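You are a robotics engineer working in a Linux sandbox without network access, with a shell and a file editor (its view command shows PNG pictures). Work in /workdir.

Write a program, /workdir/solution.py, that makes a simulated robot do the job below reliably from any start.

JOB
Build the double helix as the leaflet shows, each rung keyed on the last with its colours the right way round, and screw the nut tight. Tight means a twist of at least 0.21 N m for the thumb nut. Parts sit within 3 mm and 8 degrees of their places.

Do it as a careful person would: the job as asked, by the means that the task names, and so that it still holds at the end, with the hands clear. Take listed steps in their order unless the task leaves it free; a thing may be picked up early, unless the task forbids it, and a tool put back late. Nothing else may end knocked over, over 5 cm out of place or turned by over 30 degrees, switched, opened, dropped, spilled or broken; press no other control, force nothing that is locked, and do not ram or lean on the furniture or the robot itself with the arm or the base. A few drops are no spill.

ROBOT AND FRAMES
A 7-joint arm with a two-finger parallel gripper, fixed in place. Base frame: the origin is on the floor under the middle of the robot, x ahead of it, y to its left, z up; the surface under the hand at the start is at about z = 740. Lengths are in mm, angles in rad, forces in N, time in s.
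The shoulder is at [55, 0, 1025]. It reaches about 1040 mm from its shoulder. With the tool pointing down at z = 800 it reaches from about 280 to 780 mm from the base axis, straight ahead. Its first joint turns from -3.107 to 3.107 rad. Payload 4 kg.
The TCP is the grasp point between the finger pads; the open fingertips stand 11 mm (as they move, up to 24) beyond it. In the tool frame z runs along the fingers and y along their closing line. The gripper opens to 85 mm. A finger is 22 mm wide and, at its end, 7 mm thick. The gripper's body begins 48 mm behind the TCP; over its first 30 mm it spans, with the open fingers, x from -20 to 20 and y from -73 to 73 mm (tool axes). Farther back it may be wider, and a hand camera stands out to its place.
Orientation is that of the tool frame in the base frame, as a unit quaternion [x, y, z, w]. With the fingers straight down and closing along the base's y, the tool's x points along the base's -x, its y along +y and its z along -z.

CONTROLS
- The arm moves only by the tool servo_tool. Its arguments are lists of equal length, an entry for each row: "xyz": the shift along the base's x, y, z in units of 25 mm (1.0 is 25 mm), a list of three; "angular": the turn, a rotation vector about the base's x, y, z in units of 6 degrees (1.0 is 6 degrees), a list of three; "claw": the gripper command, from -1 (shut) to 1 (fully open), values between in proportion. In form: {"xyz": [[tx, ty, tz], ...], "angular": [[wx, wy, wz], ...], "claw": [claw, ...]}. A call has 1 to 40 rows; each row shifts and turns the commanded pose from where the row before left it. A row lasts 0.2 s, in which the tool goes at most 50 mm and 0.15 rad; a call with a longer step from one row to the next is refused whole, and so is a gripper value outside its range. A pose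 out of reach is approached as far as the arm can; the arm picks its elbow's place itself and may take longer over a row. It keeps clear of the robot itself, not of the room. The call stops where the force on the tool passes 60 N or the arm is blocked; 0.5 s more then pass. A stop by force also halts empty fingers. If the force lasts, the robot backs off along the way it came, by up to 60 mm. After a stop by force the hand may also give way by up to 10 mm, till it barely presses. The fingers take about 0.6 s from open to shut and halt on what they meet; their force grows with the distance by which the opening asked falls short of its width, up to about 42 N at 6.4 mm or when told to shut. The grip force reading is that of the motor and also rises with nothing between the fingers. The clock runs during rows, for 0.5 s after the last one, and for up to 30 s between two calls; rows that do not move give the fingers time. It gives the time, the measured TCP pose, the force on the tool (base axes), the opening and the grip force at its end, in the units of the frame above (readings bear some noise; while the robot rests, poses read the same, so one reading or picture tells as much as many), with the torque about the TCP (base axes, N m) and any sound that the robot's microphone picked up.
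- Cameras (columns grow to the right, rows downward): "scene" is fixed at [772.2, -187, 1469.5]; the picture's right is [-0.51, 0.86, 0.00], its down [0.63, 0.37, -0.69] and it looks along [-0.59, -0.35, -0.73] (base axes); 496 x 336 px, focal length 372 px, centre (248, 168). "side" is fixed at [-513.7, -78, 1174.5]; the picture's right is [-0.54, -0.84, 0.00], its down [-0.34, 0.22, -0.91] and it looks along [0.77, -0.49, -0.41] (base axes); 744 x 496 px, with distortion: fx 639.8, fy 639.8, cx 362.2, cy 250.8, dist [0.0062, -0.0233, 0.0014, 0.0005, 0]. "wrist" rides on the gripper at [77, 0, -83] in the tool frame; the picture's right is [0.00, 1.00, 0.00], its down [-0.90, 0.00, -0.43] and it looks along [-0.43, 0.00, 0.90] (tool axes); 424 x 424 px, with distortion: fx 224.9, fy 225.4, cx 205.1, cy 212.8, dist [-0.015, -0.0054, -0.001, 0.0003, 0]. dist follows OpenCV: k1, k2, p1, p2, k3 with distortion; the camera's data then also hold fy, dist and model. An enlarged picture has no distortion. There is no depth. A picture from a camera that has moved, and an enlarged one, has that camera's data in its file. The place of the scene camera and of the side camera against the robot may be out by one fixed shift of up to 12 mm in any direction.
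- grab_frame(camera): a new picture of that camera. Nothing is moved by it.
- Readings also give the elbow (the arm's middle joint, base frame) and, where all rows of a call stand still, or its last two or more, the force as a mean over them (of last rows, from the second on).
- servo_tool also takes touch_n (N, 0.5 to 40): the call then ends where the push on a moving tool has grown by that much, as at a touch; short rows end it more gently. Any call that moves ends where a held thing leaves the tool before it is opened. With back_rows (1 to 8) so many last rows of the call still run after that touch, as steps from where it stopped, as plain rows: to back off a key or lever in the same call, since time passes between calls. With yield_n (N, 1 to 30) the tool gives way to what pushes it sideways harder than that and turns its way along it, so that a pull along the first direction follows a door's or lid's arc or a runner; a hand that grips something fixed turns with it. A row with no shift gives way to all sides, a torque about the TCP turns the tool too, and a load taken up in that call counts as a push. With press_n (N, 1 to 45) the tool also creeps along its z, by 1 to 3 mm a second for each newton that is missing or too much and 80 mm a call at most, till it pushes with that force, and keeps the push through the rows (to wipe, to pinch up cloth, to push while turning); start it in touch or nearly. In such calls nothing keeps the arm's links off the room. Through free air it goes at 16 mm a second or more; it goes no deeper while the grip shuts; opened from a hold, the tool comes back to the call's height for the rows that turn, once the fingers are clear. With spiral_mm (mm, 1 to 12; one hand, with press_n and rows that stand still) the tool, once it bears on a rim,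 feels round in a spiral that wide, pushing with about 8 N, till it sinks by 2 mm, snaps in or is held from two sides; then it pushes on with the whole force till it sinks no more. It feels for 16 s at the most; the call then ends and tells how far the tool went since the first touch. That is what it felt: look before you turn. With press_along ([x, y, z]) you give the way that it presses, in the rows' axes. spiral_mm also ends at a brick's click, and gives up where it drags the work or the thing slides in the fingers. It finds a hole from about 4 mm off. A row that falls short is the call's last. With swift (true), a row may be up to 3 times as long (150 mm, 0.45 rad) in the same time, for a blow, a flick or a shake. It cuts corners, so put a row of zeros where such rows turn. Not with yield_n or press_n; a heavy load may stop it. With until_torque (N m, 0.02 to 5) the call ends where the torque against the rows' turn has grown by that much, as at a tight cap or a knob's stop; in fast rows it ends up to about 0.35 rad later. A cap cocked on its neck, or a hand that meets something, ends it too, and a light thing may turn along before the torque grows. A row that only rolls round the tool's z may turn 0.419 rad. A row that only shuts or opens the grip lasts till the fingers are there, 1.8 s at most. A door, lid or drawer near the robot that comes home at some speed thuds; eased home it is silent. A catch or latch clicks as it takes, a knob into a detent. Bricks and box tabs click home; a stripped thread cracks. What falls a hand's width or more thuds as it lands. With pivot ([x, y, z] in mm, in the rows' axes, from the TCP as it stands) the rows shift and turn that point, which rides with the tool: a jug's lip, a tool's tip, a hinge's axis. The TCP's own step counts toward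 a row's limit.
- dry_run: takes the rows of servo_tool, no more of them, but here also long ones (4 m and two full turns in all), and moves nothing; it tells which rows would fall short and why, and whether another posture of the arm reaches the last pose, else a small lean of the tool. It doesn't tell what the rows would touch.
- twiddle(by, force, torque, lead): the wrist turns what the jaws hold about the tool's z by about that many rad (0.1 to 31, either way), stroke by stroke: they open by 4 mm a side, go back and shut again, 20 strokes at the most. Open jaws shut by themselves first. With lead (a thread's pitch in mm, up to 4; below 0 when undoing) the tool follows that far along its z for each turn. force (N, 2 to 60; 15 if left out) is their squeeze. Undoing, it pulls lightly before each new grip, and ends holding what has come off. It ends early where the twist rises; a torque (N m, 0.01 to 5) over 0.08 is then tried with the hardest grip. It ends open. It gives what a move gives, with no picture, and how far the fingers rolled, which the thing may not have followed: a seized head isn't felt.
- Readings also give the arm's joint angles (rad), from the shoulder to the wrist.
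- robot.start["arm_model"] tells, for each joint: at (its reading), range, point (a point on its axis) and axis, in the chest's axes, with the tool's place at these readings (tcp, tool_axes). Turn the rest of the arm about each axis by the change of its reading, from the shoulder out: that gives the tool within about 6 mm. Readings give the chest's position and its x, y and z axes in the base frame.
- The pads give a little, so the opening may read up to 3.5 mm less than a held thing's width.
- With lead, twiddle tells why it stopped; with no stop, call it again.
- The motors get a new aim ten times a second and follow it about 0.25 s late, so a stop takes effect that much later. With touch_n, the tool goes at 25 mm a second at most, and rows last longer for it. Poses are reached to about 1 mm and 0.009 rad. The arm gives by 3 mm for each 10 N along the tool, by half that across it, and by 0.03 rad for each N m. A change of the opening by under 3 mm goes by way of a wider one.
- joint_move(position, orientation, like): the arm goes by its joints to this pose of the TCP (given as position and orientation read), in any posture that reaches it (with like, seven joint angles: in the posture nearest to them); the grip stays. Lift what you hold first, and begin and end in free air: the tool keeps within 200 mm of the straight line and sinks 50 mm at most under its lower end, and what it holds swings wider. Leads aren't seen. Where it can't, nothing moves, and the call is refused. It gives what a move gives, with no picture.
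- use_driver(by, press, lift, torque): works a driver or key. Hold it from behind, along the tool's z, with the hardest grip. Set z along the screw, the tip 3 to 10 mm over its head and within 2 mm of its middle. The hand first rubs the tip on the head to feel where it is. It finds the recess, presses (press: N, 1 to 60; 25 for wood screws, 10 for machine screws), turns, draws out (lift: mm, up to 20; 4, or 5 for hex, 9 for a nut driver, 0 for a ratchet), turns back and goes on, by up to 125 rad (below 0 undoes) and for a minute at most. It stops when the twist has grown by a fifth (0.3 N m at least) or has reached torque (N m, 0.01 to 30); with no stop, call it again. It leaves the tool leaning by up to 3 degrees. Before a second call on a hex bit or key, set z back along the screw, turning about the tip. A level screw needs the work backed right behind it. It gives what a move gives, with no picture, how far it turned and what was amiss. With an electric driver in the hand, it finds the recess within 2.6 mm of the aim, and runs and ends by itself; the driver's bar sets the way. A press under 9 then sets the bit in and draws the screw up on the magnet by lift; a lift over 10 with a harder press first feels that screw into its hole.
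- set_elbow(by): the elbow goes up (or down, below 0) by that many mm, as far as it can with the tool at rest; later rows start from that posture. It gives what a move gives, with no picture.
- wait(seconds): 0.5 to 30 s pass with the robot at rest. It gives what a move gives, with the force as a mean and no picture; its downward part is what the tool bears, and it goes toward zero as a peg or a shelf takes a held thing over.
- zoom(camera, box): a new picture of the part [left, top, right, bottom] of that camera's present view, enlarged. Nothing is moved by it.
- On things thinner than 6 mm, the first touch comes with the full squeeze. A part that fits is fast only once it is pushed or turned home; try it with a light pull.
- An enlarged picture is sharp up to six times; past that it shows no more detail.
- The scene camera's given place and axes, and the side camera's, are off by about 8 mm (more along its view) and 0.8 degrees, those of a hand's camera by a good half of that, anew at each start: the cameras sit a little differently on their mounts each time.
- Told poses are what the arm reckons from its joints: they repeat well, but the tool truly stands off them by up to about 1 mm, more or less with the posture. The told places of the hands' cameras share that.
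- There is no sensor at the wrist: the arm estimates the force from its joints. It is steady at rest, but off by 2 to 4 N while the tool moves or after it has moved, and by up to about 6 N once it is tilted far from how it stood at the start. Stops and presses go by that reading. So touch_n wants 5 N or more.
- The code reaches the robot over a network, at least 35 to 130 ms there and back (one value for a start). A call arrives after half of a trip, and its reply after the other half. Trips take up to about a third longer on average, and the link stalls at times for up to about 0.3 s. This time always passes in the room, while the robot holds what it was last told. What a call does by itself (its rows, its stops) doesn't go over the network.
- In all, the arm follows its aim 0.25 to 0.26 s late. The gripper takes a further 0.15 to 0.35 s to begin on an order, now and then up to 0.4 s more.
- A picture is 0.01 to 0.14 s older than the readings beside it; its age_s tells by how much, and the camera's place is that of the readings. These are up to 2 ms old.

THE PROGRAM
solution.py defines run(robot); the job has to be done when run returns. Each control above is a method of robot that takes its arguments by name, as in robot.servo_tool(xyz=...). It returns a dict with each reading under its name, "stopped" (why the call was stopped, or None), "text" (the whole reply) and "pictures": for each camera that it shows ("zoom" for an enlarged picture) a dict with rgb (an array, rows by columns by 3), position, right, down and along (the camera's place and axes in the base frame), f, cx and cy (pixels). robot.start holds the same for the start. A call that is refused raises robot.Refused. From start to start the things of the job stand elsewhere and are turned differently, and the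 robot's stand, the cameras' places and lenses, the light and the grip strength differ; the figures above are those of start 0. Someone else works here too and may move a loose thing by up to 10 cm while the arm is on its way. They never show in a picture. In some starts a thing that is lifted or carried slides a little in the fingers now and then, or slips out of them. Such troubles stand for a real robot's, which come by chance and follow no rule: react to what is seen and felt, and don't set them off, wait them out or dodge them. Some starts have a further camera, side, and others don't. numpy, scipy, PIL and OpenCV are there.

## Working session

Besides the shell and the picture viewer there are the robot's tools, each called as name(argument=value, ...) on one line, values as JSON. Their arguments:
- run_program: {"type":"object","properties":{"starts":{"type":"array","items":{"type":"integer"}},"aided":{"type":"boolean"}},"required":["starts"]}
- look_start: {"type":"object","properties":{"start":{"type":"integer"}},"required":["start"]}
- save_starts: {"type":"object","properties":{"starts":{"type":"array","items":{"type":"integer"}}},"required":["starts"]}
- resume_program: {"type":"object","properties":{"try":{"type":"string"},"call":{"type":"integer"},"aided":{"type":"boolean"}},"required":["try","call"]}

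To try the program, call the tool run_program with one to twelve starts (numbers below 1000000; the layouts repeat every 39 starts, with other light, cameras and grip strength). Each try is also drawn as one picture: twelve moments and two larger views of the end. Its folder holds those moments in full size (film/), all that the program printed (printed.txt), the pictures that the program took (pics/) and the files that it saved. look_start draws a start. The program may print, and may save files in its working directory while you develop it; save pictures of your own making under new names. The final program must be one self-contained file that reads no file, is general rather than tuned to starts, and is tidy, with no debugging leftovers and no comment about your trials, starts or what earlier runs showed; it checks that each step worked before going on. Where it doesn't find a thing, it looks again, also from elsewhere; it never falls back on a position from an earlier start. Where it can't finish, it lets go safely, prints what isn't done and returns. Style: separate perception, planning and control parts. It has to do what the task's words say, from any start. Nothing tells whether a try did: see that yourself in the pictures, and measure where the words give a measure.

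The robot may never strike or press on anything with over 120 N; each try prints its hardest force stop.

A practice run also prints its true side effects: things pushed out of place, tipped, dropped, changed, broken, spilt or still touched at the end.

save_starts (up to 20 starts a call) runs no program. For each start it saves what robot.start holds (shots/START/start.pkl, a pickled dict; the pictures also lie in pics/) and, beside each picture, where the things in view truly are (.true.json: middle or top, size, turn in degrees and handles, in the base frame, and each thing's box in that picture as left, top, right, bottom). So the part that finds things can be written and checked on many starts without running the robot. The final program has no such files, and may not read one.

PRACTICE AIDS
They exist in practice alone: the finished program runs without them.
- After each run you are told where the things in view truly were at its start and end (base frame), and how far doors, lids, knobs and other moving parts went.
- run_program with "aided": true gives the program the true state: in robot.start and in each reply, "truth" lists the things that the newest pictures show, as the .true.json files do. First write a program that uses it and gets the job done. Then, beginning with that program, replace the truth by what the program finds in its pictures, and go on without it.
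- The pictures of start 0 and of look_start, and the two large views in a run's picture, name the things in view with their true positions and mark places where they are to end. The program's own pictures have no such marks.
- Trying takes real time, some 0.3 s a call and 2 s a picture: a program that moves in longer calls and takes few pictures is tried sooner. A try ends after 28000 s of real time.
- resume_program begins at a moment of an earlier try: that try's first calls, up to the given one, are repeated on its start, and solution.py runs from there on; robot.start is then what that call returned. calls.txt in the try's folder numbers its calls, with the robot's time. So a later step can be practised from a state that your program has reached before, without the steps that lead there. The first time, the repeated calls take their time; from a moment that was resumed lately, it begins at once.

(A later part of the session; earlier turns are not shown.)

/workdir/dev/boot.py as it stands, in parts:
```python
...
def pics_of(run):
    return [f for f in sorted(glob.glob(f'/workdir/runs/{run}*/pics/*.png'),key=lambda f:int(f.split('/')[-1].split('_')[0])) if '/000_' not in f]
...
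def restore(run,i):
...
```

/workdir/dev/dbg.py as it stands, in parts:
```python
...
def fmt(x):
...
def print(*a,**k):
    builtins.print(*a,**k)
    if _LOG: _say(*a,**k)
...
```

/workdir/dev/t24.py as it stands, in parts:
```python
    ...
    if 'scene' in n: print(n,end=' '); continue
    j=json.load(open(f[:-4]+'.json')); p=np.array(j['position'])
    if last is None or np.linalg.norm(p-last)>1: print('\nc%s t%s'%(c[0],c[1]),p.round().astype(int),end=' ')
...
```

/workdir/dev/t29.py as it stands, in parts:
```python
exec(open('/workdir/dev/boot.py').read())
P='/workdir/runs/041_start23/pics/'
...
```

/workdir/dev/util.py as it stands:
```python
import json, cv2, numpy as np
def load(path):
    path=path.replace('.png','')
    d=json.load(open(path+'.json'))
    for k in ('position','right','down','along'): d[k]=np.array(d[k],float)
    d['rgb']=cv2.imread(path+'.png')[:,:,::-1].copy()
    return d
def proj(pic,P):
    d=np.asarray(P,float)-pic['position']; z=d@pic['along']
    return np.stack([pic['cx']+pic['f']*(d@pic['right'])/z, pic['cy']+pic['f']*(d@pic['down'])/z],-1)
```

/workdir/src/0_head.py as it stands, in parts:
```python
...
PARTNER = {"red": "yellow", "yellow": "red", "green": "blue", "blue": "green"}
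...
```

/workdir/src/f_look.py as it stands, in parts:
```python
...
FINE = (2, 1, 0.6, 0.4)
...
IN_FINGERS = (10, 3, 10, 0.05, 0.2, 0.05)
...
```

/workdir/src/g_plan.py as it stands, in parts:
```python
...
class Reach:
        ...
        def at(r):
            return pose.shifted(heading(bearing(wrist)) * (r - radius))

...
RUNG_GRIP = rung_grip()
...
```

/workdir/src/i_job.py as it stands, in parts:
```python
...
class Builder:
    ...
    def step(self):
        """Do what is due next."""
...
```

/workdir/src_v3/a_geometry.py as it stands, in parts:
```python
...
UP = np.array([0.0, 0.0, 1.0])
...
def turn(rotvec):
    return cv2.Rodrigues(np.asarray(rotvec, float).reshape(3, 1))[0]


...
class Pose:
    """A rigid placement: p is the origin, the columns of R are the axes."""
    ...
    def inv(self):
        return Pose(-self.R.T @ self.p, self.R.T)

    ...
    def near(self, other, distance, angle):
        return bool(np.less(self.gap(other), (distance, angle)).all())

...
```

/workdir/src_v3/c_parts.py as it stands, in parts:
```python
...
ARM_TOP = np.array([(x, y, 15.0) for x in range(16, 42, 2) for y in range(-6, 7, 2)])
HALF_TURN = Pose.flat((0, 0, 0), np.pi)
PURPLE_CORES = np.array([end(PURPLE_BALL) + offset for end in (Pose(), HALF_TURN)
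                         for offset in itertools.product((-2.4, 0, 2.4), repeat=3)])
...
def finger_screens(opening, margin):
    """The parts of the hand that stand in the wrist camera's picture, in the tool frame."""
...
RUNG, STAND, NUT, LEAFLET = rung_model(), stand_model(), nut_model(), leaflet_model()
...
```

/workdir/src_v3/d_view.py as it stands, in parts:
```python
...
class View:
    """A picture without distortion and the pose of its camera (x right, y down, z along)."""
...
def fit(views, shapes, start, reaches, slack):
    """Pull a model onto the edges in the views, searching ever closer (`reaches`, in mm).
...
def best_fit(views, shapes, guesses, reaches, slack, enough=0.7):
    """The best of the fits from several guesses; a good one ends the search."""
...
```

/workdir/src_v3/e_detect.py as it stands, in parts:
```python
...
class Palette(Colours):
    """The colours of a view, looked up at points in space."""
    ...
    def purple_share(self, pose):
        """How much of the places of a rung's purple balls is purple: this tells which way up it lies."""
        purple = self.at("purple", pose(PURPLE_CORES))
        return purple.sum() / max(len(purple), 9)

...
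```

```bash
cd /workdir && sed -n 1,30p src/e_detect.py; cat src/b_shapes.py; cat src/a_geometry.py
```

```text
# --------------------------------------------------------------------------
# Perception: finding things on the table
# --------------------------------------------------------------------------

HUES = {"red": (345, 12), "orange": (20, 38), "yellow": (38, 62), "green": (95, 165),
        "blue": (200, 240), "purple": (252, 300)}
LYING = (30, 30, 0.3, 0.001, 0.001, 0.5)        # slack of a thing that lies flat on the table
LEANING = (30, 30, 4, 0.005, 0.005, 0.1)        # slack of the leaflet


class Colours:
    """Colour classes of a picture, with its grey tones as the measure of light and colour cast."""

    def __init__(self, rgb, valid=None):
        valid = np.ones(rgb.shape[:2], bool) if valid is None else valid
        pixels = rgb[valid] if valid.sum() > 50 else rgb.reshape(-1, 3)
        greyish = pixels[(np.ptp(pixels, axis=1) < 0.3 * pixels.max(1)) & (pixels.mean(1) > 55)]
        grey = np.median(greyish if len(greyish) > 20 else pixels, axis=0) + 1e-3
        balanced = (rgb / grey).astype(np.float32)
        self.hue, self.saturation, self.value = cv2.split(cv2.cvtColor(balanced, cv2.COLOR_RGB2HSV))
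        self.valid, self.masks = valid, {}

    def mask(self, name):
        if name not in self.masks:
            low, high = HUES[name]
            self.masks[name] = (self.valid & ((self.hue - low) % 360 <= (high - low) % 360)
                                & (self.saturation > 0.26) & (self.value > 0.3))
        return self.masks[name]


# --------------------------------------------------------------------------
# Perception: shapes and their outlines
# --------------------------------------------------------------------------

def circle(centre, radius, count, u=(1, 0, 0), v=(0, 1, 0)):
    """Points and tangents of a circle."""
    a = (np.arange(count) + 0.5)[:, None] * 2 * np.pi / count
    u, v = np.asarray(u, float), np.asarray(v, float)
    return centre + radius * (np.cos(a) * u + np.sin(a) * v), np.cos(a) * v - np.sin(a) * u


def segment(a, b, count):
    """Points and tangents of a straight edge, short of its ends."""
    a, b = np.asarray(a, float), np.asarray(b, float)
    s = (np.arange(count) + 1)[:, None] / (count + 1)
    return a + s * (b - a), np.tile(unit(b - a), (count, 1))


class Ball:
    def __init__(self, centre, radius, count=40):
        self.centre, self.radius, self.count = np.array(centre, float), radius, count

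    def outline(self, eye):
        if not self.count:
            return []
        d = eye - self.centre
        k = self.radius / np.linalg.norm(d)
        u = unit(np.cross(d, [0.31, 0.95, 0.02]))
        return [circle(self.centre + d * k * k, self.radius * np.sqrt(1 - k * k), self.count,
                       u, np.cross(unit(d), u))]

    def hides(self, points, rays, margin):
        t = np.clip(((self.centre - points) * rays).sum(1) / (rays ** 2).sum(1), 0, 1)
        return np.linalg.norm(points + t[:, None] * rays - self.centre, axis=1) < self.radius + margin


class Drum:
    """An upright cylinder on the z axis; `rims` names the heights at which it shows an edge."""

    def __init__(self, radius, low, high, rims=(), count=48, sides=0):
        self.radius, self.low, self.high = radius, low, high
        self.rims, self.count, self.sides = rims, count, sides

    def outline(self, eye):
        out = [circle(UP * z, self.radius, self.count) for z in self.rims]
        if self.sides:
            half = np.arccos(min(self.radius / max(np.hypot(eye[0], eye[1]), 1e-6), 1))
            for sign in (-1, 1):
                foot = self.radius * heading(bearing(eye) + sign * half)
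                out.append(segment(foot + UP * self.low, foot + UP * self.high, self.sides))
        return out

    def hides(self, points, rays, margin):
        dz = np.where(np.abs(rays[:, 2]) < 1e-9, 1e-9, rays[:, 2])
        ends = np.sort((np.array([self.low - margin, self.high + margin]) - points[:, 2:]) / dz[:, None], 1)
        first, last = np.maximum(ends[:, 0], 0), np.minimum(ends[:, 1], 1)
        t = -(points[:, :2] * rays[:, :2]).sum(1) / np.maximum((rays[:, :2] ** 2).sum(1), 1e-12)
        t = np.clip(t, first, np.maximum(last, first))
        near = np.linalg.norm(points[:, :2] + t[:, None] * rays[:, :2], axis=1)
        return (last > first) & (near < self.radius + margin)

    def distance(self, points):
        out = np.hypot(points[:, 0], points[:, 1]) - self.radius
        over = points[:, 2] - self.high
        return np.where((out > 0) & (over > 0), np.hypot(out, over), np.maximum(out, over))


class Block:
    """A convex solid between two polygons (counter-clockwise from above)."""

    def __init__(self, bottom, top, counts=None, creases=False, sides=0):
        self.bottom, self.top = np.array(bottom, float), np.array(top, float)
        self.counts, self.creases, self.sides = counts, creases, sides
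        side = np.cross(np.roll(self.bottom, -1, 0) - self.bottom, self.top - self.bottom)
        lid = np.cross(self.top[1] - self.top[0], self.top[2] - self.top[1])
        self.normals = unit(np.vstack([side, lid, -lid]))
        self.offsets = (self.normals * np.vstack([self.bottom, self.top[0], self.bottom[0]])).sum(1)

    @staticmethod
    def box(low, high, pose=None, taper=0.0, **kw):
        (x0, y0, z0), (x1, y1, z1) = low, high
        pose = pose or Pose()

        def ring(z, inset):
            return pose([[x0, y0 + inset, z], [x1, y0 + inset, z], [x1, y1 - inset, z], [x0, y1 - inset, z]])

        return Block(ring(z0, 0), ring(z1, taper), **kw)

    def outline(self, eye):
        out, n = [], len(self.top)
        facing = self.normals @ eye > self.offsets
        for i, count in enumerate(self.counts or ()):
            for loop, face in ((self.top, facing[n]), (self.bottom, facing[n + 1])):
                if count and (facing[i] != face or (self.creases and face)):
                    out.append(segment(loop[i], loop[(i + 1) % n], count))
            if self.sides and facing[i] != facing[(i - 1) % n]:
                out.append(segment(self.bottom[i], self.top[i], self.sides))
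        return out

    def hides(self, points, rays, margin):
        rate = rays @ self.normals.T
        rate = np.where(np.abs(rate) < 1e-9, 1e-9, rate)
        t = (self.offsets + margin - points @ self.normals.T) / rate
        enter = np.maximum(np.where(rate < 0, t, -np.inf).max(1), 0)
        return enter < np.minimum(np.where(rate > 0, t, np.inf).min(1), 1)

    def distance(self, points):
        beyond = points @ self.normals.T - self.offsets
        square = np.allclose(self.top[:, :2], self.bottom[:, :2])
        return np.where(square & (beyond.max(1) > 0), np.linalg.norm(np.maximum(beyond, 0), axis=1), beyond.max(1))


class Cluster:
    """A body of many spheres, given as rows of centre and radius."""

    def __init__(self, spheres):
        spheres = np.array(spheres, float)
        self.centres, self.radii = spheres[:, :3], spheres[:, 3]

    def distance(self, points):
        return (np.linalg.norm(points[:, None] - self.centres, axis=2) - self.radii).min(1)

    def extent(self, directions):
        """How far the body reaches along each direction."""
        return (directions @ self.centres.T + self.radii).max(-1)


class Marks:
    """Edges without a body of their own: a bore, a label."""

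    def __init__(self, *edges):
        self.edges = list(edges)

    def outline(self, eye):
        return self.edges

    def hides(self, points, rays, margin):
        return np.zeros(len(points), bool)


def hidden_by(shapes, points, eye, margin):
    """Which points have one of the shapes, grown by `margin`, between them and the eye."""
    rays, mask = eye - points, np.zeros(len(points), bool)
    for shape in shapes:
        mask |= shape.hides(points, rays, margin)
    return mask


def visible_outline(shapes, eye):
    """Points and tangents of the edges of a model that can be seen from `eye`."""
    edges = [e for shape in shapes for e in shape.outline(eye)]
    points, tangents = (np.vstack(column) for column in zip(*edges))
    seen = ~hidden_by(shapes, points, eye, -0.04)
    return points[seen], tangents[seen]
# --------------------------------------------------------------------------
# Geometry
# --------------------------------------------------------------------------

UP = np.array([0.0, 0.0, 1.0])
DOWNWARD = np.diag([1.0, -1.0, -1.0])


def unit(v):
    v = np.asarray(v, float)
    return v / np.maximum(np.linalg.norm(v, axis=-1, keepdims=True), 1e-12)


def wrap(angle):
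    return (angle + np.pi) % (2 * np.pi) - np.pi


def heading(angle):
    return np.array([np.cos(angle), np.sin(angle), 0.0])


def bearing(v):
    return float(np.arctan2(v[1], v[0]))


def turn(rotvec):
    return cv2.Rodrigues(np.asarray(rotvec, float).reshape(3, 1))[0]


def rotvec(matrix):
    return Rotation.from_matrix(matrix).as_rotvec()


class Pose:
    """A rigid placement: p is the origin, the columns of R are the axes."""

    def __init__(self, p=(0, 0, 0), R=None):
        self.p = np.array(p, float)
        self.R = np.eye(3) if R is None else np.array(R, float)

    @staticmethod
    def flat(p, yaw):
        return Pose(p, turn(UP * yaw))

    @staticmethod
    def step(x):
        return Pose(x[:3], turn(x[3:6]))

    def __matmul__(self, other):
        return Pose(self.p + self.R @ other.p, self.R @ other.R)

    def __call__(self, points):
        return np.asarray(points, float) @ self.R.T + self.p

    def inv(self):
        return Pose(-self.R.T @ self.p, self.R.T)

    def shifted(self, v):
        return Pose(self.p + v, self.R)

    def raised(self, dz):
        return self.shifted(UP * dz)

    def gap(self, other):
        """Distance and angle to another pose."""
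        return (float(np.linalg.norm(self.p - other.p)),
                float(np.linalg.norm(rotvec(self.R.T @ other.R))))

    def near(self, other, distance, angle):
        return bool(np.less(self.gap(other), (distance, angle)).all())

    @property
    def yaw(self):
        return bearing(self.R[:, 0])

    @property
    def tilt(self):
        """The angle of the z axis to the vertical, whether it points up or down."""
        return min(self.slant, np.pi - self.slant)

    @property
    def slant(self):
        """The angle of the z axis to straight up."""
        return float(np.arccos(np.clip(self.R[2, 2], -1, 1)))
```

```bash
cd /workdir && cat runs/*/printed.txt | grep -o "held held [0-9.]*" | awk '{printf "%.2f\n", int($3*20)/20}' | sort | uniq -c | tr '\n' ';'; echo; grep "held held 0\.[0-6]" runs/0[23]*/printed.txt | cut -c1-140 | head -70; ls -d runs/*/snaps.pkl | cut -d/ -f2 | tr '\n' ' '
```

```text
      1 0.40;      3 0.55;      2 0.60;     17 0.65;     95 0.70;    381 0.75;    543 0.80;    870 0.85;    912 0.90;    183 0.95;     97 1.00;
runs/020_start3/printed.txt:#33 held held 0.69 <-21.1 0.2 37.9|-0.2 20.2 -0.1>
runs/020_start3/printed.txt:#38 held held 0.66 <-20.9 0.9 37.7|0.2 19.9 -0.9>
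runs/020_start4/printed.txt:#39 held held 0.55 <-21.2 -0.1 38.1|0.6 21.1 0.1>
runs/020_start4/printed.txt:#121 held held 0.68 <-20.5 -0.1 38.5|0.8 20.1 0.3>
runs/022_start10/printed.txt:#20 held held 0.67 <-19.8 1.0 41.4|-3.4 23.4 -0.3>
runs/022_start10/printed.txt:#30 held held 0.63 <-19.2 -0.1 41.5|-0.2 26.2 0.4>
runs/022_start11/printed.txt:#20 held held 0.66 <-21.9 0.1 37.8|0.6 19.3 -0.2>
runs/022_start11/printed.txt:#34 held held 0.66 <-20.5 -1.3 38.6|1.7 23.5 1.6>
runs/022_start11/printed.txt:#52 held held 0.63 <-21.0 -0.6 38.0|1.0 21.6 0.4>
runs/022_start7/printed.txt:#20 held held 0.65 <-21.2 -0.7 37.2|2.7 19.5 0.1>
runs/022_start7/printed.txt:#23 held held 0.43 <-20.3 0.7 54.1|-7.4 18.7 0.9>
runs/022_start7/printed.txt:#50 held held 0.69 <-20.7 0.1 38.5|-0.4 20.1 -0.1>
runs/022_start8/printed.txt:#39 held held 0.68 <-21.1 -0.9 37.9|1.0 20.3 0.7>
runs/028_start5/printed.txt:#106 held held 0.65 <-20.7 1.1 34.7|-2.3 48.9 -2.7>
runs/032_start17/printed.txt:#109 held held 0.58 <-21.6 -0.1 38.0|2.9 19.5 -0.8>
runs/033_start51/printed.txt:#68 held held 0.66 <-21.0 -0.3 38.3|0.8 20.1 0.0>
runs/038_start47/printed.txt:#181 held held 0.67 <-21.3 0.2 37.3|0.2 19.9 -0.8>
runs/038_start50/printed.txt:#36 held held 0.67 <-22.6 0.3 37.1|0.7 20.0 -0.2>
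runs/038_start50/printed.txt:#38 held held 0.68 <-22.8 -0.3 37.0|0.9 19.9 -0.1>
runs/038_start56/printed.txt:#25 held held 0.66 <-21.6 0.8 37.1|-3.5 20.3 -0.1>
runs/038_start93/printed.txt:#104 held held 0.57 <-22.3 -0.5 39.6|3.1 18.8 0.1>
012_start0 013_start0 019_start1 019_start2 020_start15 020_start3 020_start4 020_start5 021_start5 022_start10 022_start11 022_start12 022_start15 022_start6 022_start7 022_start8 022_start9 025_start5 026_start5 027_start5 028_start5 029_start5 030_start5 031_start5 032_start0 032_start13 032_start14 032_start16 032_start17 032_start18 032_start19 032_start42 033_start16 033_start40 033_start41 033_start43 033_start46 033_start48 033_start51 033_start54 033_start55 034_start54 035_start54 036_start54 037_start16 038_start16 038_start42 038_start44 038_start45 038_start47 038_start49 038_start50 038_start52 038_start53 038_start56 038_start57 038_start93 039_start53 040_start39 040_start58 040_start78 040_start79 040_start80 040_start81 040_start82 040_start83 040_start84 040_start85 040_start86 040_start87 042_start23 042_start28 
```

```bash
cd /workdir && cat > dev/t30.py <<'E'
# collect in-hand cases that needed the wide look
exec(open('/workdir/dev/boot.py').read())
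cases=[]
for d in sorted(glob.glob('/workdir/runs/0[234]*/snaps.pkl')):
    run=d.split('/')[-2]; sns=pickle.load(open(d,'rb')); files=pics_of(run)
    resumed_run=run[:3] in ('021','025','026','027','028','029','030','031','034','035','036','037','039')
    for i,sn in enumerate(sns):
        if sn['name']!='held': continue
        k=sn['pic']; nxt=sns[i+1]['pic'] if i+1<len(sns) else len(files)
        if nxt-k<2 or k+1>=len(files) or 'zoom' not in files[k+1] or 'zoom' not in files[k]: continue
        a,b=[json.load(open(files[j][:-4]+'.json')) for j in (k,k+1)]
        if np.linalg.norm(np.subtract(a['position'],b['position']))>0.5: continue
        tool=Pose(sn['pose'][1],sn['pose'][2])
        if abs(np.linalg.norm(tool.p-a['position'])-113)>4: print('mismatch',run,i); continue
        try: look,_,args=restore(run,i)
        except Exception as e: print(run,i,e); continue
        part,ld=args[:2]
        if not isinstance(part,Thing): continue
        cases.append(dict(name=f'{run}#{i}',files=files[k:k+2],tool=(tool.p,tool.R),mount=sn['mount'][1:],opening=sn['opening'],kind=part.kind,fallen=part.fallen,load=(ld.p,ld.R)))
        print(cases[-1]['name'],part.kind,part.fallen,fmt(ld),sn['opening'])
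pickle.dump(cases,open('/tmp/cases.pkl','wb'))
E
python dev/t30.py
```

```text
020_start3#40 yellow False <-20.9 0.9 37.7|0.2 19.9 -0.9> 14.1
020_start4#39 blue False <-21.3 0.3 37.8|-0.1 19.9 -0.2> 14.0
022_start10#20 blue False <-20.5 -0.2 38.8|-0.1 19.9 0.3> 14.0
022_start10#30 red False <-22.0 0.3 37.8|-0.0 19.9 -0.3> 14.0
022_start10#32 red False <-19.2 -0.1 41.5|-0.2 26.2 0.4> 14.0
022_start11#42 green False <-21.9 0.3 38.2|-0.5 19.8 -0.4> 14.0
022_start11#52 blue False <-21.8 -0.2 38.2|-0.1 19.8 -0.2> 14.0
022_start12#31 yellow False <-21.7 -0.0 37.8|-0.2 20.0 0.1> 13.9
022_start7#22 green False <-21.2 -0.7 37.2|2.7 19.5 0.1> 14.0
022_start7#23 green False <-10.3 -0.0 51.2|-0.4 37.4 -0.1> 14.0
022_start7#66 green False <-21.5 0.3 38.4|-0.5 19.8 -0.5> 14.0
022_start7#79 yellow False <-21.7 0.1 37.5|-0.1 19.5 -0.4> 14.0
022_start8#39 red False <-20.7 -0.4 38.0|-0.4 20.1 -0.3> 14.0
032_start13#144 nut False <-0.2 0.1 27.0|-0.0 -0.3 -44.3> 30.7
032_start14#33 red False <-21.8 -0.2 38.2|-0.3 19.8 0.1> 14.1
032_start16#67 yellow False <-22.0 0.0 38.3|-0.2 19.8 0.3> 14.1
032_start16#97 yellow False <-22.2 -0.2 37.5|0.1 19.9 0.3> 14.1
032_start17#79 blue False <-22.1 0.1 37.4|0.0 19.9 0.3> 14.0
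032_start17#89 yellow False <-21.1 0.4 37.8|-0.8 19.7 -0.4> 14.0
032_start17#109 blue False <-22.2 0.3 38.0|0.0 19.7 0.2> 14.0
032_start17#111 blue False <-21.6 -0.1 38.0|2.9 19.5 -0.8> 14.0
032_start17#112 blue False <-10.7 0.3 51.3|-0.7 36.8 -0.4> 14.0
032_start18#58 green False <-21.4 -0.3 38.7|0.2 19.7 0.5> 14.0
032_start19#60 yellow False <-21.1 0.4 38.3|-0.6 19.6 -0.3> 14.0
032_start42#37 yellow False <-21.5 0.1 38.8|-0.4 19.8 -0.3> 14.0
032_start42#47 blue False <-21.5 0.5 38.4|0.3 19.7 -0.6> 14.0
032_start42#61 blue False <-20.6 0.2 38.6|-0.3 20.0 -0.4> 14.0
033_start16#85 blue False <-21.6 -0.4 38.8|0.1 19.8 0.3> 14.1
033_start16#129 green False <-21.5 0.3 39.1|-0.2 19.9 0.1> 14.1
033_start16#149 red False <-21.9 -0.1 38.9|0.2 19.7 0.5> 14.1
033_start43#189 yellow False <-21.0 -0.1 38.8|-0.5 20.1 0.2> 14.0
033_start46#62 red False <-21.5 -0.0 38.2|-0.3 19.5 -0.2> 14.0
033_start46#108 yellow False <-20.7 -0.0 38.1|0.1 19.7 0.0> 14.0
033_start46#179 yellow False <-21.2 -0.1 38.9|-0.2 19.7 0.2> 14.0
033_start48#220 blue False <-21.4 -0.2 37.8|0.5 20.0 -0.0> 13.9
033_start51#70 blue False <-21.0 -0.3 38.3|0.8 20.1 0.0> 14.1
033_start51#82 green False <-21.2 -0.1 37.8|0.2 19.9 0.4> 14.1
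033_start51#100 yellow False <-20.9 -0.3 38.2|-0.0 19.9 -0.4> 14.1
033_start51#131 yellow False <-21.8 0.1 38.1|0.2 20.2 -0.1> 14.1
033_start51#146 red False <-20.5 -0.1 38.5|-0.1 19.7 0.3> 14.1
038_start16#112 yellow False <-21.5 0.3 38.8|-0.7 19.7 -0.2> 14.1
038_start42#117 red False <-21.1 -0.2 37.9|0.1 19.8 -0.3> 14.0
038_start42#153 yellow False <-22.1 0.1 37.8|-0.3 20.0 0.0> 14.0
038_start42#176 blue False <-21.1 0.1 38.7|-0.0 20.2 -0.0> 14.0
038_start47#44 blue False <-27.4 -0.3 26.7|0.0 0.2 -0.0> 14.1
038_start47#55 blue False <-21.7 0.2 38.4|-0.2 20.1 -0.1> 14.1
038_start47#68 yellow False <-27.2 -0.0 26.4|-0.1 -0.1 -0.4> 14.1
038_start47#123 green False <-21.8 0.2 38.1|-0.6 20.0 -0.4> 14.1
038_start47#183 yellow False <-21.3 0.2 37.3|0.2 19.9 -0.8> 14.1
038_start50#39 blue False <-22.8 -0.3 37.0|0.9 19.9 -0.1> 14.0
038_start50#124 green False <-20.1 -0.2 37.8|-0.3 19.7 0.2> 14.0
038_start50#164 green False <-21.9 -0.0 37.7|-0.6 20.1 0.4> 14.0
038_start93#67 yellow False <-22.2 -0.1 38.4|-0.3 20.0 -0.5> 13.9
038_start93#104 green False <-21.3 0.0 38.4|-0.3 20.1 -0.3> 13.9
038_start93#106 green False <-22.3 -0.5 39.6|3.1 18.8 0.1> 13.9
040_start78#20 yellow False <-21.9 -0.1 38.3|-0.0 19.7 0.2> 14.0
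040_start78#86 blue False <-21.3 -0.3 38.2|-0.1 20.0 -0.1> 14.0
040_start78#133 blue False <-21.3 -0.1 38.4|-0.6 19.8 -0.1> 14.0
040_start78#147 green False <-21.0 0.2 38.0|-0.1 19.7 -0.0> 14.0
040_start79#83 green False <-21.5 -0.1 38.2|0.2 19.7 0.1> 14.0
040_start81#57 yellow False <-20.7 -0.1 38.0|-0.3 19.9 0.4> 14.1
040_start81#75 blue False <-21.7 0.2 37.7|-0.7 19.5 -0.3> 14.1
040_start81#91 blue False <-21.7 -0.2 38.2|-0.2 19.6 -0.3> 14.1
040_start82#58 red False <-21.4 -0.2 38.0|-0.3 19.7 0.3> 13.9
040_start82#91 blue False <-21.6 0.1 38.3|0.1 19.9 0.2> 13.9
040_start82#177 yellow False <-21.6 0.2 38.7|-0.5 20.1 -0.6> 13.9
040_start84#100 blue False <-21.4 0.0 38.8|-0.3 20.2 -0.3> 13.9
042_start23#148 yellow False <-21.7 0.0 38.7|-0.1 19.9 0.3> 14.1
```

```bash
cd /workdir && cat > dev/t31.py <<'E'
# double zooms (held + wide) in the untraced batch
exec(open('/workdir/dev/boot.py').read())
for s in range(20,32):
    run=f'041_start{s}'; fs=pics_of(run); js=[json.load(open(f[:-4]+'.json')) for f in fs]
    out=[]
    for k in range(1,len(fs)-1):
        a,b=js[k],js[k+1]
        same=lambda p,q: np.linalg.norm(np.subtract(p['position'],q['position']))<0.5
        if 'zoom' in fs[k] and 'zoom' in fs[k+1] and same(a,b) and not same(js[k-1],a) and 380<b['f']<460 and a['f']>b['f']:
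            out.append(fs[k].split('/')[-1][:3]+':%d/%d'%(a['f'],b['f']))
    print(run,out)
E
python dev/t31.py
```

```text
041_start20 ['112:898/399', '239:900/399', '246:909/399', '252:903/399', '282:893/399', '361:898/399', '415:903/399', '489:897/399']
041_start21 []
041_start22 ['073:876/393', '473:873/393']
041_start23 ['132:959/430', '137:959/430', '144:981/430', '155:705/430', '274:955/430']
041_start24 ['342:934/413', '465:925/413']
041_start25 []
041_start26 ['148:905/404', '459:919/404']
041_start27 []
041_start28 ['070:896/393', '082:1122/393']
041_start29 []
041_start30 []
041_start31 []
```

```bash
cd /workdir && cat > dev/t32.py <<'E'
# add the untraced batch's cases
exec(open('/workdir/dev/boot.py').read())
cases=[c for c in pickle.load(open('/tmp/cases.pkl','rb')) if not c['name'].startswith('041')]
todo={20:[112,239,246,252,282,361,415,489],22:[73,473],23:[132,137,144,155,274],24:[342,465],26:[148,459],28:[70]}
for s,ns in todo.items():
    run=f'041_start{s}'; fs=pics_of(run); P=f'/workdir/runs/{run}/pics/'
    w0=View(load(P+'000_wrist.png'))
    cam=Pose((77,0,-83),np.array([[0,1,0],[-0.9026,0,-0.4305],[-0.4305,0,0.9026]]).T)
    cam=Pose(cam.p,Rotation.from_matrix(cam.R).as_matrix())
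    best=(0,None)
    for f in fs:
        j=json.load(open(f[:-4]+'.json'))
        if 'zoom' in f and 800<j['f']<1000 and 845<j['position'][2]<856 and abs(j['along'][2]+0.70)<0.01:
            pic=load(f); tool=View(pic).told@cam.inv()
            v=View(pic,None,[(finger_screens(14,4.0),tool)])
            pose,q=fit([v],RUNG,tool@RUNG_GRIP.inv(),(6,4,3)+FINE,(10,10,10,0.02,0.02,0.02))
            if q>best[0]: best=(q,(tool@cam).inv()@pose)
            if q>0.85: break
    M=cam.inv()@RUNG_GRIP.inv()@best[1].inv(); print(run,best[0],fmt(M))
    for n in ns:
        pic=load(P+'%03d_zoom.png'%n); tool=View(pic).told@cam.inv(); ld=RUNG_GRIP.inv()
        if n==155: ld=Pose((-11.1,0.5,49.3),turn((0,np.radians(18.4),0))@ld.R)
        cases.append(dict(name=f'{run}@{n}',files=[P+'%03d_zoom.png'%k for k in (n,n+1)],tool=(tool.p,tool.R),mount=(M.p,M.R),opening=14,kind=None,fallen=False,load=(ld.p,ld.R)))
pickle.dump(cases,open('/tmp/cases.pkl','wb'))
E
python dev/t32.py; cat > dev/t33.py <<'E'
exec(open('/workdir/dev/boot.py').read())
cases=pickle.load(open('/tmp/cases.pkl','rb'))
OLD=sorted(itertools.product(np.arange(-6, 7) * 0.12, np.arange(-4, 5) * 4, np.arange(-3, 4) * 4), key=lambda slide: np.linalg.norm(np.multiply(slide, (12, 1, 1))))
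PITCHES=sorted(np.arange(-6,7)*0.12,key=abs)
SHIFTS=sorted(itertools.product(np.arange(-5,6)*3,np.arange(-4,5)*3),key=np.linalg.norm)
def agreement(self, pose, colour):
    patches = (("purple", PURPLE_CORES), (colour, ARM_TOP), (PARTNER[colour], HALF_TURN(ARM_TOP)))
    return sum((self.at(name, pose(patch)) - 0.5).sum() / len(patch) for name, patch in patches)
for c in cases:
    if c['kind']=='nut': continue
    tool,ld=Pose(*c['tool']),Pose(*c['load'])
    va,vb=[View(load(f),Pose(*c['mount']),[(finger_screens(c['opening'],1.0),tool)]) for f in c['files']]
    p0,q0=fit([va],RUNG,tool@ld,FINE,IN_FINGERS)
    pal=Palette(vb); t=time.time()
    old=(p0,0)
    if c['kind']:
        slid=[tool@Pose.step((x,0,z+18,0,p,0))@Pose(-UP*18)@ld for p,x,z in OLD]
        slid.sort(key=lambda g:-agreement(pal,g,c['kind']))
        old=best_fit([vb],RUNG,slid[:40],(4,3)+FINE,IN_FINGERS)
    t1=time.time()
    rows=[[tool@Pose.step((x,0,z+18,0,p,0))@Pose(-UP*18)@ld for x,z in SHIFTS] for p in PITCHES]
    g=[max(r,key=pal.purple_share) for r in rows]+[r[0] for r in rows]
    new=best_fit([vb],RUNG,g,(4,3)+FINE,IN_FINGERS,0.8)
    t2=time.time()
    print('%-18s first %.2f pur %.1f | old %.2f %s %.1fs | new %.2f %s pur %.1f %.1fs'%(c['name'],q0,Palette(va).purple_share(p0),old[1],fmt(tool.inv()@old[0]),t1-t,new[1],fmt(tool.inv()@new[0]),pal.purple_share(new[0]),t2-t1),'DIFF' if c['kind'] and not old[0].near(new[0],1.5,0.04) else '',flush=True)
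E
python dev/t33.py
```

```text
041_start20 0.9156626506024096 <1.9 0.6 0.9|0.3 -0.8 -0.2>
041_start22 0.3793103448275862 <1.8 0.8 -0.2|0.7 -0.2 0.1>
041_start23 0.8 <-2.6 9.2 -7.8|3.3 0.2 0.7>
041_start24 0.7444444444444445 <6.8 8.4 -3.5|3.9 -1.1 0.9>
041_start26 0.8541666666666666 <1.8 4.2 -0.7|0.3 -0.1 -0.1>
041_start28 0.925 <0.4 -0.5 2.3|0.9 -0.5 -0.3>
020_start3#40      first 0.58 pur 1.0 | old 0.92 <-19.0 0.4 40.6|-0.1 23.9 -0.1> 0.5s | new 0.93 <-19.0 0.4 40.6|-0.1 23.9 -0.1> pur 1.0 0.3s 
020_start4#39      first 0.55 pur 1.0 | old 0.91 <-7.1 -1.0 56.3|3.3 33.5 1.2> 0.6s | new 0.91 <-7.1 -1.0 56.3|3.3 33.5 1.2> pur 1.0 0.4s 
022_start10#20     first 0.58 pur 1.0 | old 0.90 <-19.5 0.3 41.0|-0.1 23.6 -0.2> 0.5s | new 0.90 <-19.5 0.3 41.0|-0.1 23.6 -0.2> pur 1.0 0.3s 
022_start10#30     first 0.56 pur 1.0 | old 0.91 <-20.9 0.2 39.9|-0.1 23.5 -0.0> 0.6s | new 0.91 <-20.9 0.2 39.8|-0.1 23.5 -0.0> pur 1.0 0.3s 
022_start10#32     first 0.55 pur 1.0 | old 0.90 <-21.2 0.0 39.8|-0.2 23.4 -0.1> 0.6s | new 0.82 <5.8 -2.0 58.0|1.1 60.6 6.4> pur 0.7 0.5s DIFF
022_start11#42     first 0.58 pur 1.0 | old 0.85 <-20.3 0.2 40.8|-0.1 24.6 0.2> 0.6s | new 0.85 <-20.3 0.2 40.8|-0.1 24.6 0.2> pur 1.0 0.3s 
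022_start11#52     first 0.63 pur 1.0 | old 0.85 <-19.9 -0.1 39.9|-0.1 24.0 0.0> 0.6s | new 0.85 <-19.9 -0.1 39.9|-0.1 23.9 0.0> pur 1.0 0.5s 
022_start12#31     first 0.58 pur 1.0 | old 0.86 <-20.5 0.4 40.4|-0.6 24.0 0.0> 0.5s | new 0.86 <-20.4 0.4 40.4|-0.5 24.0 0.1> pur 1.0 0.5s 
022_start7#22      first 0.57 pur 1.0 | old 0.52 <-35.4 -1.7 5.8|3.3 -21.4 0.6> 1.2s | new 0.86 <-10.3 -0.0 51.2|-0.4 37.4 -0.1> pur 1.0 0.4s DIFF
022_start7#23      first 0.20 pur 0.0 | old 0.95 <-26.0 -0.2 34.7|1.0 -2.6 -0.1> 0.6s | new 0.95 <-26.0 -0.2 34.7|1.0 -2.6 -0.1> pur 1.0 0.5s 
022_start7#66      first 0.62 pur 1.0 | old 0.87 <-19.5 0.1 40.2|-0.1 24.0 -0.2> 0.6s | new 0.87 <-19.5 0.1 40.2|-0.1 24.0 -0.2> pur 1.0 0.3s 
022_start7#79      first 0.61 pur 1.0 | old 0.90 <-20.4 -0.2 40.0|0.1 23.5 -0.0> 0.5s | new 0.90 <-20.4 -0.2 40.0|0.1 23.5 -0.0> pur 1.0 0.5s 
022_start8#39      first 0.65 pur 1.0 | old 0.78 <-21.3 0.1 37.9|-0.1 20.2 -0.3> 0.6s | new 0.68 <-21.1 -0.9 37.9|1.0 20.3 0.7> pur 1.0 0.7s 
032_start14#33     first 0.63 pur 1.0 | old 0.92 <-20.1 -0.1 40.4|-0.0 24.2 -0.1> 0.6s | new 0.92 <-20.1 -0.1 40.4|-0.0 24.2 -0.1> pur 1.0 0.3s 
032_start16#67     first 0.62 pur 1.0 | old 0.79 <-20.0 0.2 40.2|-1.2 24.0 0.1> 0.5s | new 0.80 <-20.0 0.2 40.3|-1.2 24.0 0.1> pur 1.0 0.5s 
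032_start16#97     first 0.59 pur 1.0 | old 0.88 <-20.5 0.5 40.4|-0.4 23.7 0.1> 0.5s | new 0.88 <-20.4 0.5 40.4|-0.4 23.7 0.1> pur 1.0 0.5s 
032_start17#79     first 0.64 pur 1.0 | old 0.94 <-21.0 0.1 40.9|-0.2 24.3 -0.0> 0.6s | new 0.94 <-21.0 0.1 40.9|-0.2 24.3 -0.0> pur 1.0 0.3s 
032_start17#89     first 0.61 pur 1.0 | old 0.90 <-19.0 0.2 40.0|-0.6 24.3 -0.2> 0.5s | new 0.90 <-19.0 0.2 40.0|-0.6 24.3 -0.2> pur 1.0 0.5s 
032_start17#109    first 0.58 pur 1.0 | old 0.54 <-35.5 0.7 10.7|0.5 -14.5 -1.1> 1.2s | new 0.76 <3.6 -1.0 58.4|-0.1 56.6 2.3> pur 0.9 0.7s DIFF
032_start17#111    first 0.61 pur 1.0 | old 0.89 <-10.7 0.3 51.3|-0.7 36.8 -0.4> 0.8s | new 0.75 <9.6 -3.0 61.3|4.4 62.2 8.0> pur 0.5 0.7s DIFF
032_start17#112    first 0.47 pur 1.0 | old 0.84 <-13.3 -0.4 49.5|0.2 31.4 0.2> 0.7s | new 0.84 <-13.3 -0.4 49.5|0.2 31.4 0.2> pur 1.0 0.3s 
032_start18#58     first 0.65 pur 1.0 | old 0.86 <-19.8 0.0 40.9|-0.1 23.8 0.0> 0.6s | new 0.86 <-19.8 0.0 40.9|-0.1 23.8 0.0> pur 1.0 0.3s 
032_start19#60     first 0.62 pur 1.0 | old 0.89 <-19.7 0.1 40.3|-0.7 23.1 -0.0> 0.6s | new 0.89 <-19.7 0.1 40.3|-0.7 23.1 -0.0> pur 1.0 0.5s 
032_start42#37     first 0.60 pur 1.0 | old 0.81 <-18.8 -0.0 41.1|0.1 24.2 -0.3> 0.6s | new 0.81 <-18.8 -0.0 41.1|0.1 24.2 -0.3> pur 1.0 0.6s 
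032_start42#47     first 0.58 pur 1.0 | old 0.84 <-19.7 0.3 40.3|-0.2 24.3 -0.3> 0.6s | new 0.84 <-19.7 0.3 40.3|-0.2 24.3 -0.3> pur 1.0 0.5s 
032_start42#61     first 0.63 pur 1.0 | old 0.75 <-18.7 -0.1 40.2|0.6 23.2 -0.4> 0.6s | new 0.75 <-18.7 -0.1 40.2|0.6 23.2 -0.4> pur 1.0 0.7s 
033_start16#85     first 0.47 pur 1.0 | old 0.85 <-17.1 0.1 43.8|-0.2 29.4 0.2> 0.5s | new 0.85 <-17.1 0.1 43.8|-0.2 29.4 0.3> pur 1.0 0.6s 
033_start16#129    first 0.45 pur 1.0 | old 0.83 <-18.5 0.3 43.8|-0.4 28.3 0.2> 0.6s | new 0.83 <-18.5 0.3 43.8|-0.4 28.3 0.2> pur 1.0 0.3s 
033_start16#149    first 0.64 pur 1.0 | old 0.92 <-19.8 -0.1 41.0|0.0 24.4 0.3> 0.6s | new 0.92 <-19.8 -0.1 41.0|0.0 24.4 0.3> pur 1.0 0.5s 
033_start43#189    first 0.61 pur 1.0 | old 0.90 <-19.3 0.2 41.7|-0.4 24.8 0.0> 0.6s | new 0.90 <-19.3 0.2 41.7|-0.4 24.8 0.0> pur 1.0 0.6s 
033_start46#62     first 0.56 pur 1.0 | old 0.88 <-20.0 -0.0 40.2|-0.0 23.2 -0.0> 0.6s | new 0.88 <-20.0 -0.0 40.2|-0.0 23.2 -0.0> pur 1.0 0.3s 
033_start46#108    first 0.52 pur 1.0 | old 0.85 <-19.4 0.3 40.5|-0.3 23.6 -0.1> 0.6s | new 0.86 <-19.4 0.3 40.5|-0.3 23.6 -0.1> pur 1.0 0.6s 
033_start46#179    first 0.61 pur 1.0 | old 0.85 <-18.9 -0.3 41.9|0.1 24.9 0.1> 0.6s | new 0.85 <-18.9 -0.3 41.9|0.1 24.9 0.1> pur 1.0 0.3s 
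033_start48#220    first 0.50 pur 1.0 | old 0.92 <-7.8 -0.0 53.0|-0.3 36.8 -0.1> 0.6s | new 0.75 <8.9 -1.7 62.2|1.3 58.2 4.2> pur 0.8 0.7s DIFF
033_start51#70     first 0.59 pur 1.0 | old 0.73 <-20.0 0.1 40.2|0.2 23.0 -0.0> 0.6s | new 0.73 <-20.0 0.1 40.2|0.2 23.0 -0.0> pur 1.0 0.7s 
033_start51#82     first 0.62 pur 1.0 | old 0.79 <-20.1 -0.5 40.1|0.2 23.5 0.0> 0.6s | new 0.79 <-20.1 -0.5 40.0|0.2 23.5 0.0> pur 1.0 0.7s 
033_start51#100    first 0.60 pur 1.0 | old 0.75 <-19.8 -0.2 40.6|0.4 24.0 -0.2> 0.6s | new 0.77 <-19.8 -0.2 40.6|0.4 24.0 -0.2> pur 1.0 0.7s 
033_start51#131    first 0.36 pur 0.9 | old 0.84 <-11.5 -0.6 51.0|1.4 35.0 1.0> 0.5s | new 0.72 <11.1 -1.1 62.5|1.6 63.6 4.5> pur 0.6 0.7s DIFF
033_start51#146    first 0.54 pur 1.0 | old 0.81 <-17.3 0.2 43.1|0.1 27.7 0.2> 0.5s | new 0.81 <-17.3 0.2 43.1|0.1 27.7 0.2> pur 1.0 0.3s 
038_start16#112    first 0.40 pur 1.0 | old 0.90 <-18.2 -0.5 42.1|0.4 27.1 0.1> 0.5s | new 0.90 <-18.2 -0.5 42.1|0.4 27.1 0.1> pur 1.0 0.3s 
038_start42#117    first 0.55 pur 1.0 | old 0.85 <-20.1 0.1 40.4|-0.6 23.6 -0.2> 0.5s | new 0.84 <-20.1 0.1 40.4|-0.6 23.6 -0.2> pur 1.0 0.5s 
038_start42#153    first 0.58 pur 1.0 | old 0.90 <-20.8 -0.1 40.0|-0.4 23.7 -0.2> 0.5s | new 0.90 <-20.8 -0.1 40.0|-0.4 23.7 -0.2> pur 1.0 0.5s 
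038_start42#176    first 0.57 pur 1.0 | old 0.89 <-10.5 -0.5 49.6|0.6 38.0 0.2> 0.8s | new 0.83 <3.7 -2.1 57.2|2.2 56.1 4.1> pur 0.8 0.5s DIFF
038_start47#44     first 0.51 pur 1.0 | old 0.93 <-22.6 0.4 44.8|-1.6 17.8 -0.3> 0.6s | new 0.93 <-22.6 0.4 44.8|-1.6 17.8 -0.3> pur 1.0 0.4s 
038_start47#55     first 0.62 pur 1.0 | old 0.86 <-19.7 -0.3 40.4|-0.4 23.9 -0.1> 0.6s | new 0.85 <-19.7 -0.3 40.3|-0.4 23.9 -0.1> pur 1.0 0.5s 
038_start47#68     first 0.54 pur 1.0 | old 0.94 <-21.4 0.2 41.5|-1.7 19.2 -0.5> 0.6s | new 0.94 <-21.4 0.2 41.5|-1.7 19.2 -0.5> pur 1.0 0.4s 
038_start47#123    first 0.36 pur 1.0 | old 0.92 <-19.2 0.1 41.8|-0.3 27.0 -0.3> 0.5s | new 0.92 <-19.2 0.1 41.8|-0.3 27.0 -0.3> pur 1.0 0.3s 
038_start47#183    first 0.60 pur 1.0 | old 0.90 <-19.5 -0.2 40.5|-0.2 23.7 -0.3> 0.5s | new 0.90 <-19.5 -0.2 40.5|-0.2 23.7 -0.3> pur 1.0 0.6s 
038_start50#39     first 0.57 pur 1.0 | old 0.91 <-20.5 -0.0 40.8|-0.2 24.4 0.1> 0.6s | new 0.91 <-20.5 -0.0 40.8|-0.1 24.4 0.1> pur 1.0 0.3s 
038_start50#124    first 0.29 pur 0.9 | old 0.83 <-17.7 0.1 42.4|-0.2 27.7 0.1> 0.6s | new 0.83 <-17.7 0.1 42.4|-0.2 27.7 0.1> pur 1.0 0.3s 
038_start50#164    first 0.53 pur 1.0 | old 0.87 <-20.2 0.5 40.4|-0.3 24.2 0.2> 0.6s | new 0.76 <6.9 1.1 57.9|-3.6 61.1 0.7> pur 1.0 0.7s DIFF
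038_start93#67     first 0.61 pur 0.9 | old 0.87 <-20.4 -0.1 41.1|-0.4 24.1 -0.2> 0.6s | new 0.88 <-20.5 -0.1 41.1|-0.4 24.1 -0.2> pur 1.0 0.5s 
038_start93#104    first 0.57 pur 1.0 | old 0.48 <-43.9 -1.2 4.3|-1.3 -27.8 0.9> 1.2s | new 0.79 <1.0 0.6 58.4|-2.4 53.2 0.1> pur 1.0 0.7s DIFF
038_start93#106    first 0.34 pur 0.6 | old 0.86 <-13.3 0.1 52.0|-1.3 31.7 0.0> 0.6s | new 0.86 <-13.3 0.1 52.0|-1.3 31.7 0.0> pur 1.0 0.4s 
040_start78#20     first 0.61 pur 1.0 | old 0.88 <-19.7 0.0 40.8|-0.2 24.3 -0.0> 0.5s | new 0.88 <-19.7 0.0 40.8|-0.2 24.3 -0.0> pur 1.0 0.6s 
040_start78#86     first 0.58 pur 1.0 | old 0.89 <-19.6 -0.1 40.6|-0.4 24.6 -0.1> 0.6s | new 0.89 <-19.5 -0.1 40.6|-0.4 24.6 -0.1> pur 1.0 0.3s 
040_start78#133    first 0.62 pur 1.0 | old 0.93 <-19.8 -0.1 40.9|-0.4 24.0 -0.1> 0.6s | new 0.93 <-19.8 -0.1 40.9|-0.4 24.0 -0.1> pur 1.0 0.3s 
040_start78#147    first 0.60 pur 1.0 | old 0.68 <-19.1 -0.3 40.1|0.7 23.9 -0.0> 1.2s | new 0.68 <-19.1 -0.3 40.1|0.7 23.9 -0.0> pur 1.0 0.8s 
040_start79#83     first 0.61 pur 1.0 | old 0.89 <-20.0 0.1 40.4|-0.1 24.1 0.0> 0.6s | new 0.89 <-20.0 0.1 40.4|-0.2 24.1 0.0> pur 1.0 0.3s 
040_start81#57     first 0.53 pur 1.0 | old 0.87 <-18.8 -0.2 40.0|0.1 23.8 0.1> 0.6s | new 0.87 <-18.8 -0.2 39.9|0.1 23.8 0.1> pur 1.0 0.3s 
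040_start81#75     first 0.60 pur 1.0 | old 0.85 <-20.4 -0.0 39.7|-0.4 23.7 0.1> 0.6s | new 0.85 <-20.5 -0.0 39.7|-0.4 23.7 0.1> pur 1.0 0.3s 
040_start81#91     first 0.35 pur 1.0 | old 0.83 <-17.4 0.1 43.2|-0.2 29.3 -0.1> 0.6s | new 0.83 <-17.4 0.1 43.2|-0.2 29.3 -0.1> pur 1.0 0.6s 
040_start82#58     first 0.59 pur 1.0 | old 0.90 <-19.7 0.1 40.1|0.1 24.3 -0.1> 0.6s | new 0.90 <-19.7 0.1 40.0|0.1 24.3 -0.1> pur 1.0 0.3s 
040_start82#91     first 0.56 pur 1.0 | old 0.79 <-20.1 -0.0 40.5|-0.1 23.8 0.1> 0.6s | new 0.79 <-20.1 -0.0 40.5|-0.1 23.8 0.1> pur 1.0 0.7s 
040_start82#177    first 0.58 pur 1.0 | old 0.82 <-19.8 -0.3 40.8|0.1 24.2 0.1> 0.5s | new 0.81 <-20.0 -0.3 40.9|0.1 24.1 0.1> pur 1.0 0.6s 
040_start84#100    first 0.59 pur 1.0 | old 0.78 <-20.2 -0.1 40.9|-0.4 24.1 -0.6> 0.5s | new 0.78 <-20.2 -0.1 40.9|-0.4 24.1 -0.6> pur 1.0 0.7s 
042_start23#148    first 0.55 pur 1.0 | old 0.85 <-19.3 0.3 41.3|-0.4 25.8 0.3> 0.6s | new 0.85 <-19.3 0.4 41.3|-0.4 25.8 0.3> pur 1.0 0.3s 
041_start20@112    first 0.58 pur 1.0 | old 0.00 <-20.6 0.3 37.0|1.5 20.1 -0.6> 0.0s | new 0.85 <-18.5 -0.2 40.4|0.7 24.5 0.4> pur 1.0 0.6s 
041_start20@239    first 0.49 pur 1.0 | old 0.00 <-20.5 0.1 38.5|2.0 21.5 -0.9> 0.0s | new 0.85 <-8.5 0.7 51.5|-2.2 41.3 -0.7> pur 1.0 0.4s 
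041_start20@246    first 0.55 pur 1.0 | old 0.00 <-20.5 -0.6 38.0|3.7 20.7 -0.2> 0.0s | new 0.81 <-9.0 0.5 51.0|-1.0 40.1 -0.4> pur 1.0 0.4s 
041_start20@252    first 0.38 pur 0.8 | old 0.00 <-19.9 -0.2 38.2|0.7 21.6 -0.7> 0.0s | new 0.70 <-12.7 -2.7 48.0|3.7 31.4 3.6> pur 1.0 0.7s 
041_start20@282    first 0.66 pur 1.0 | old 0.00 <-20.4 0.0 37.9|0.8 21.4 -0.0> 0.0s | new 0.91 <-19.3 -0.2 39.8|0.6 23.9 0.3> pur 1.0 0.3s 
041_start20@361    first 0.30 pur 0.6 | old 0.00 <-20.5 -1.3 38.7|3.1 20.9 0.1> 0.0s | new 0.80 <-6.1 -0.2 56.2|-0.2 41.2 0.8> pur 1.0 0.7s 
041_start20@415    first 0.53 pur 1.0 | old 0.00 <-21.0 0.0 38.4|1.0 21.3 -0.0> 0.0s | new 0.88 <-19.8 -0.2 40.4|0.6 23.9 0.4> pur 1.0 0.3s 
041_start20@489    first 0.52 pur 1.0 | old 0.00 <-21.4 0.1 37.8|0.9 20.4 -0.3> 0.0s | new 0.79 <-19.4 -0.3 41.0|0.5 24.5 0.3> pur 1.0 0.7s 
041_start22@73     first 0.34 pur 0.8 | old 0.00 <-20.2 0.1 38.3|-0.6 20.8 -0.8> 0.0s | new 0.70 <-11.2 -2.9 41.7|0.6 30.3 0.4> pur 1.0 0.8s 
041_start22@473    first 0.26 pur 0.4 | old 0.00 <-18.9 -1.1 36.5|0.5 21.8 2.0> 0.0s | new 0.78 <-14.7 -2.8 38.9|0.1 24.1 -0.0> pur 1.0 0.8s 
041_start23@132    first 0.47 pur 1.0 | old 0.00 <-21.3 -0.5 38.1|1.4 21.5 0.1> 0.0s | new 0.69 <-7.3 1.7 52.3|-4.0 43.9 -1.8> pur 1.0 0.8s 
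041_start23@137    first 0.56 pur 1.0 | old 0.00 <-21.2 0.9 37.9|1.1 21.5 -1.8> 0.0s | new 0.62 <-37.6 -0.8 5.3|1.1 -20.8 -0.0> pur 1.0 0.8s 
041_start23@144    first 0.49 pur 1.0 | old 0.00 <-20.2 -0.2 39.9|1.4 23.7 -0.3> 0.0s | new 0.63 <-36.0 0.8 12.0|-0.7 -12.0 -1.1> pur 1.0 0.8s 
041_start23@155    first 0.27 pur 0.0 | old 0.00 <-13.1 0.2 51.5|-0.1 37.7 1.0> 0.0s | new 0.97 <-23.7 -0.7 36.3|2.4 5.6 0.4> pur 1.0 0.5s 
041_start23@274    first 0.30 pur 0.8 | old 0.00 <-18.5 -1.3 35.1|2.9 20.5 0.9> 0.0s | new 0.89 <-11.6 -0.3 51.4|0.3 32.6 0.7> pur 1.0 0.4s 
041_start24@342    first 0.69 pur 1.0 | old 0.00 <-19.9 0.9 38.7|1.1 23.0 -1.6> 0.0s | new 0.75 <-10.1 1.8 49.1|-2.9 39.1 -2.2> pur 1.0 0.7s 
041_start24@465    first 0.59 pur 1.0 | old 0.00 <-21.1 -0.7 37.6|1.9 20.1 0.3> 0.0s | new 0.75 <-17.6 -2.2 44.2|1.2 27.8 2.5> pur 1.0 0.7s 
041_start26@148    first 0.41 pur 0.0 | old 0.00 <-22.4 0.5 38.2|-0.0 18.3 -0.5> 0.0s | new 0.58 <1.6 -0.1 36.1|-4.4 57.6 -3.7> pur 0.0 0.7s 
041_start26@459    first 0.65 pur 1.0 | old 0.00 <-21.2 0.4 37.8|-0.2 20.8 -0.4> 0.0s | new 0.83 <-19.3 0.2 40.5|-1.0 24.3 0.2> pur 1.0 0.6s 
041_start28@70     first 0.20 pur 0.0 | old 0.00 <-18.9 -1.6 37.8|0.1 21.7 2.5> 0.0s | new 0.46 <-5.8 -0.0 45.6|-0.0 54.6 -0.0> pur 0.0 0.8s 
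```

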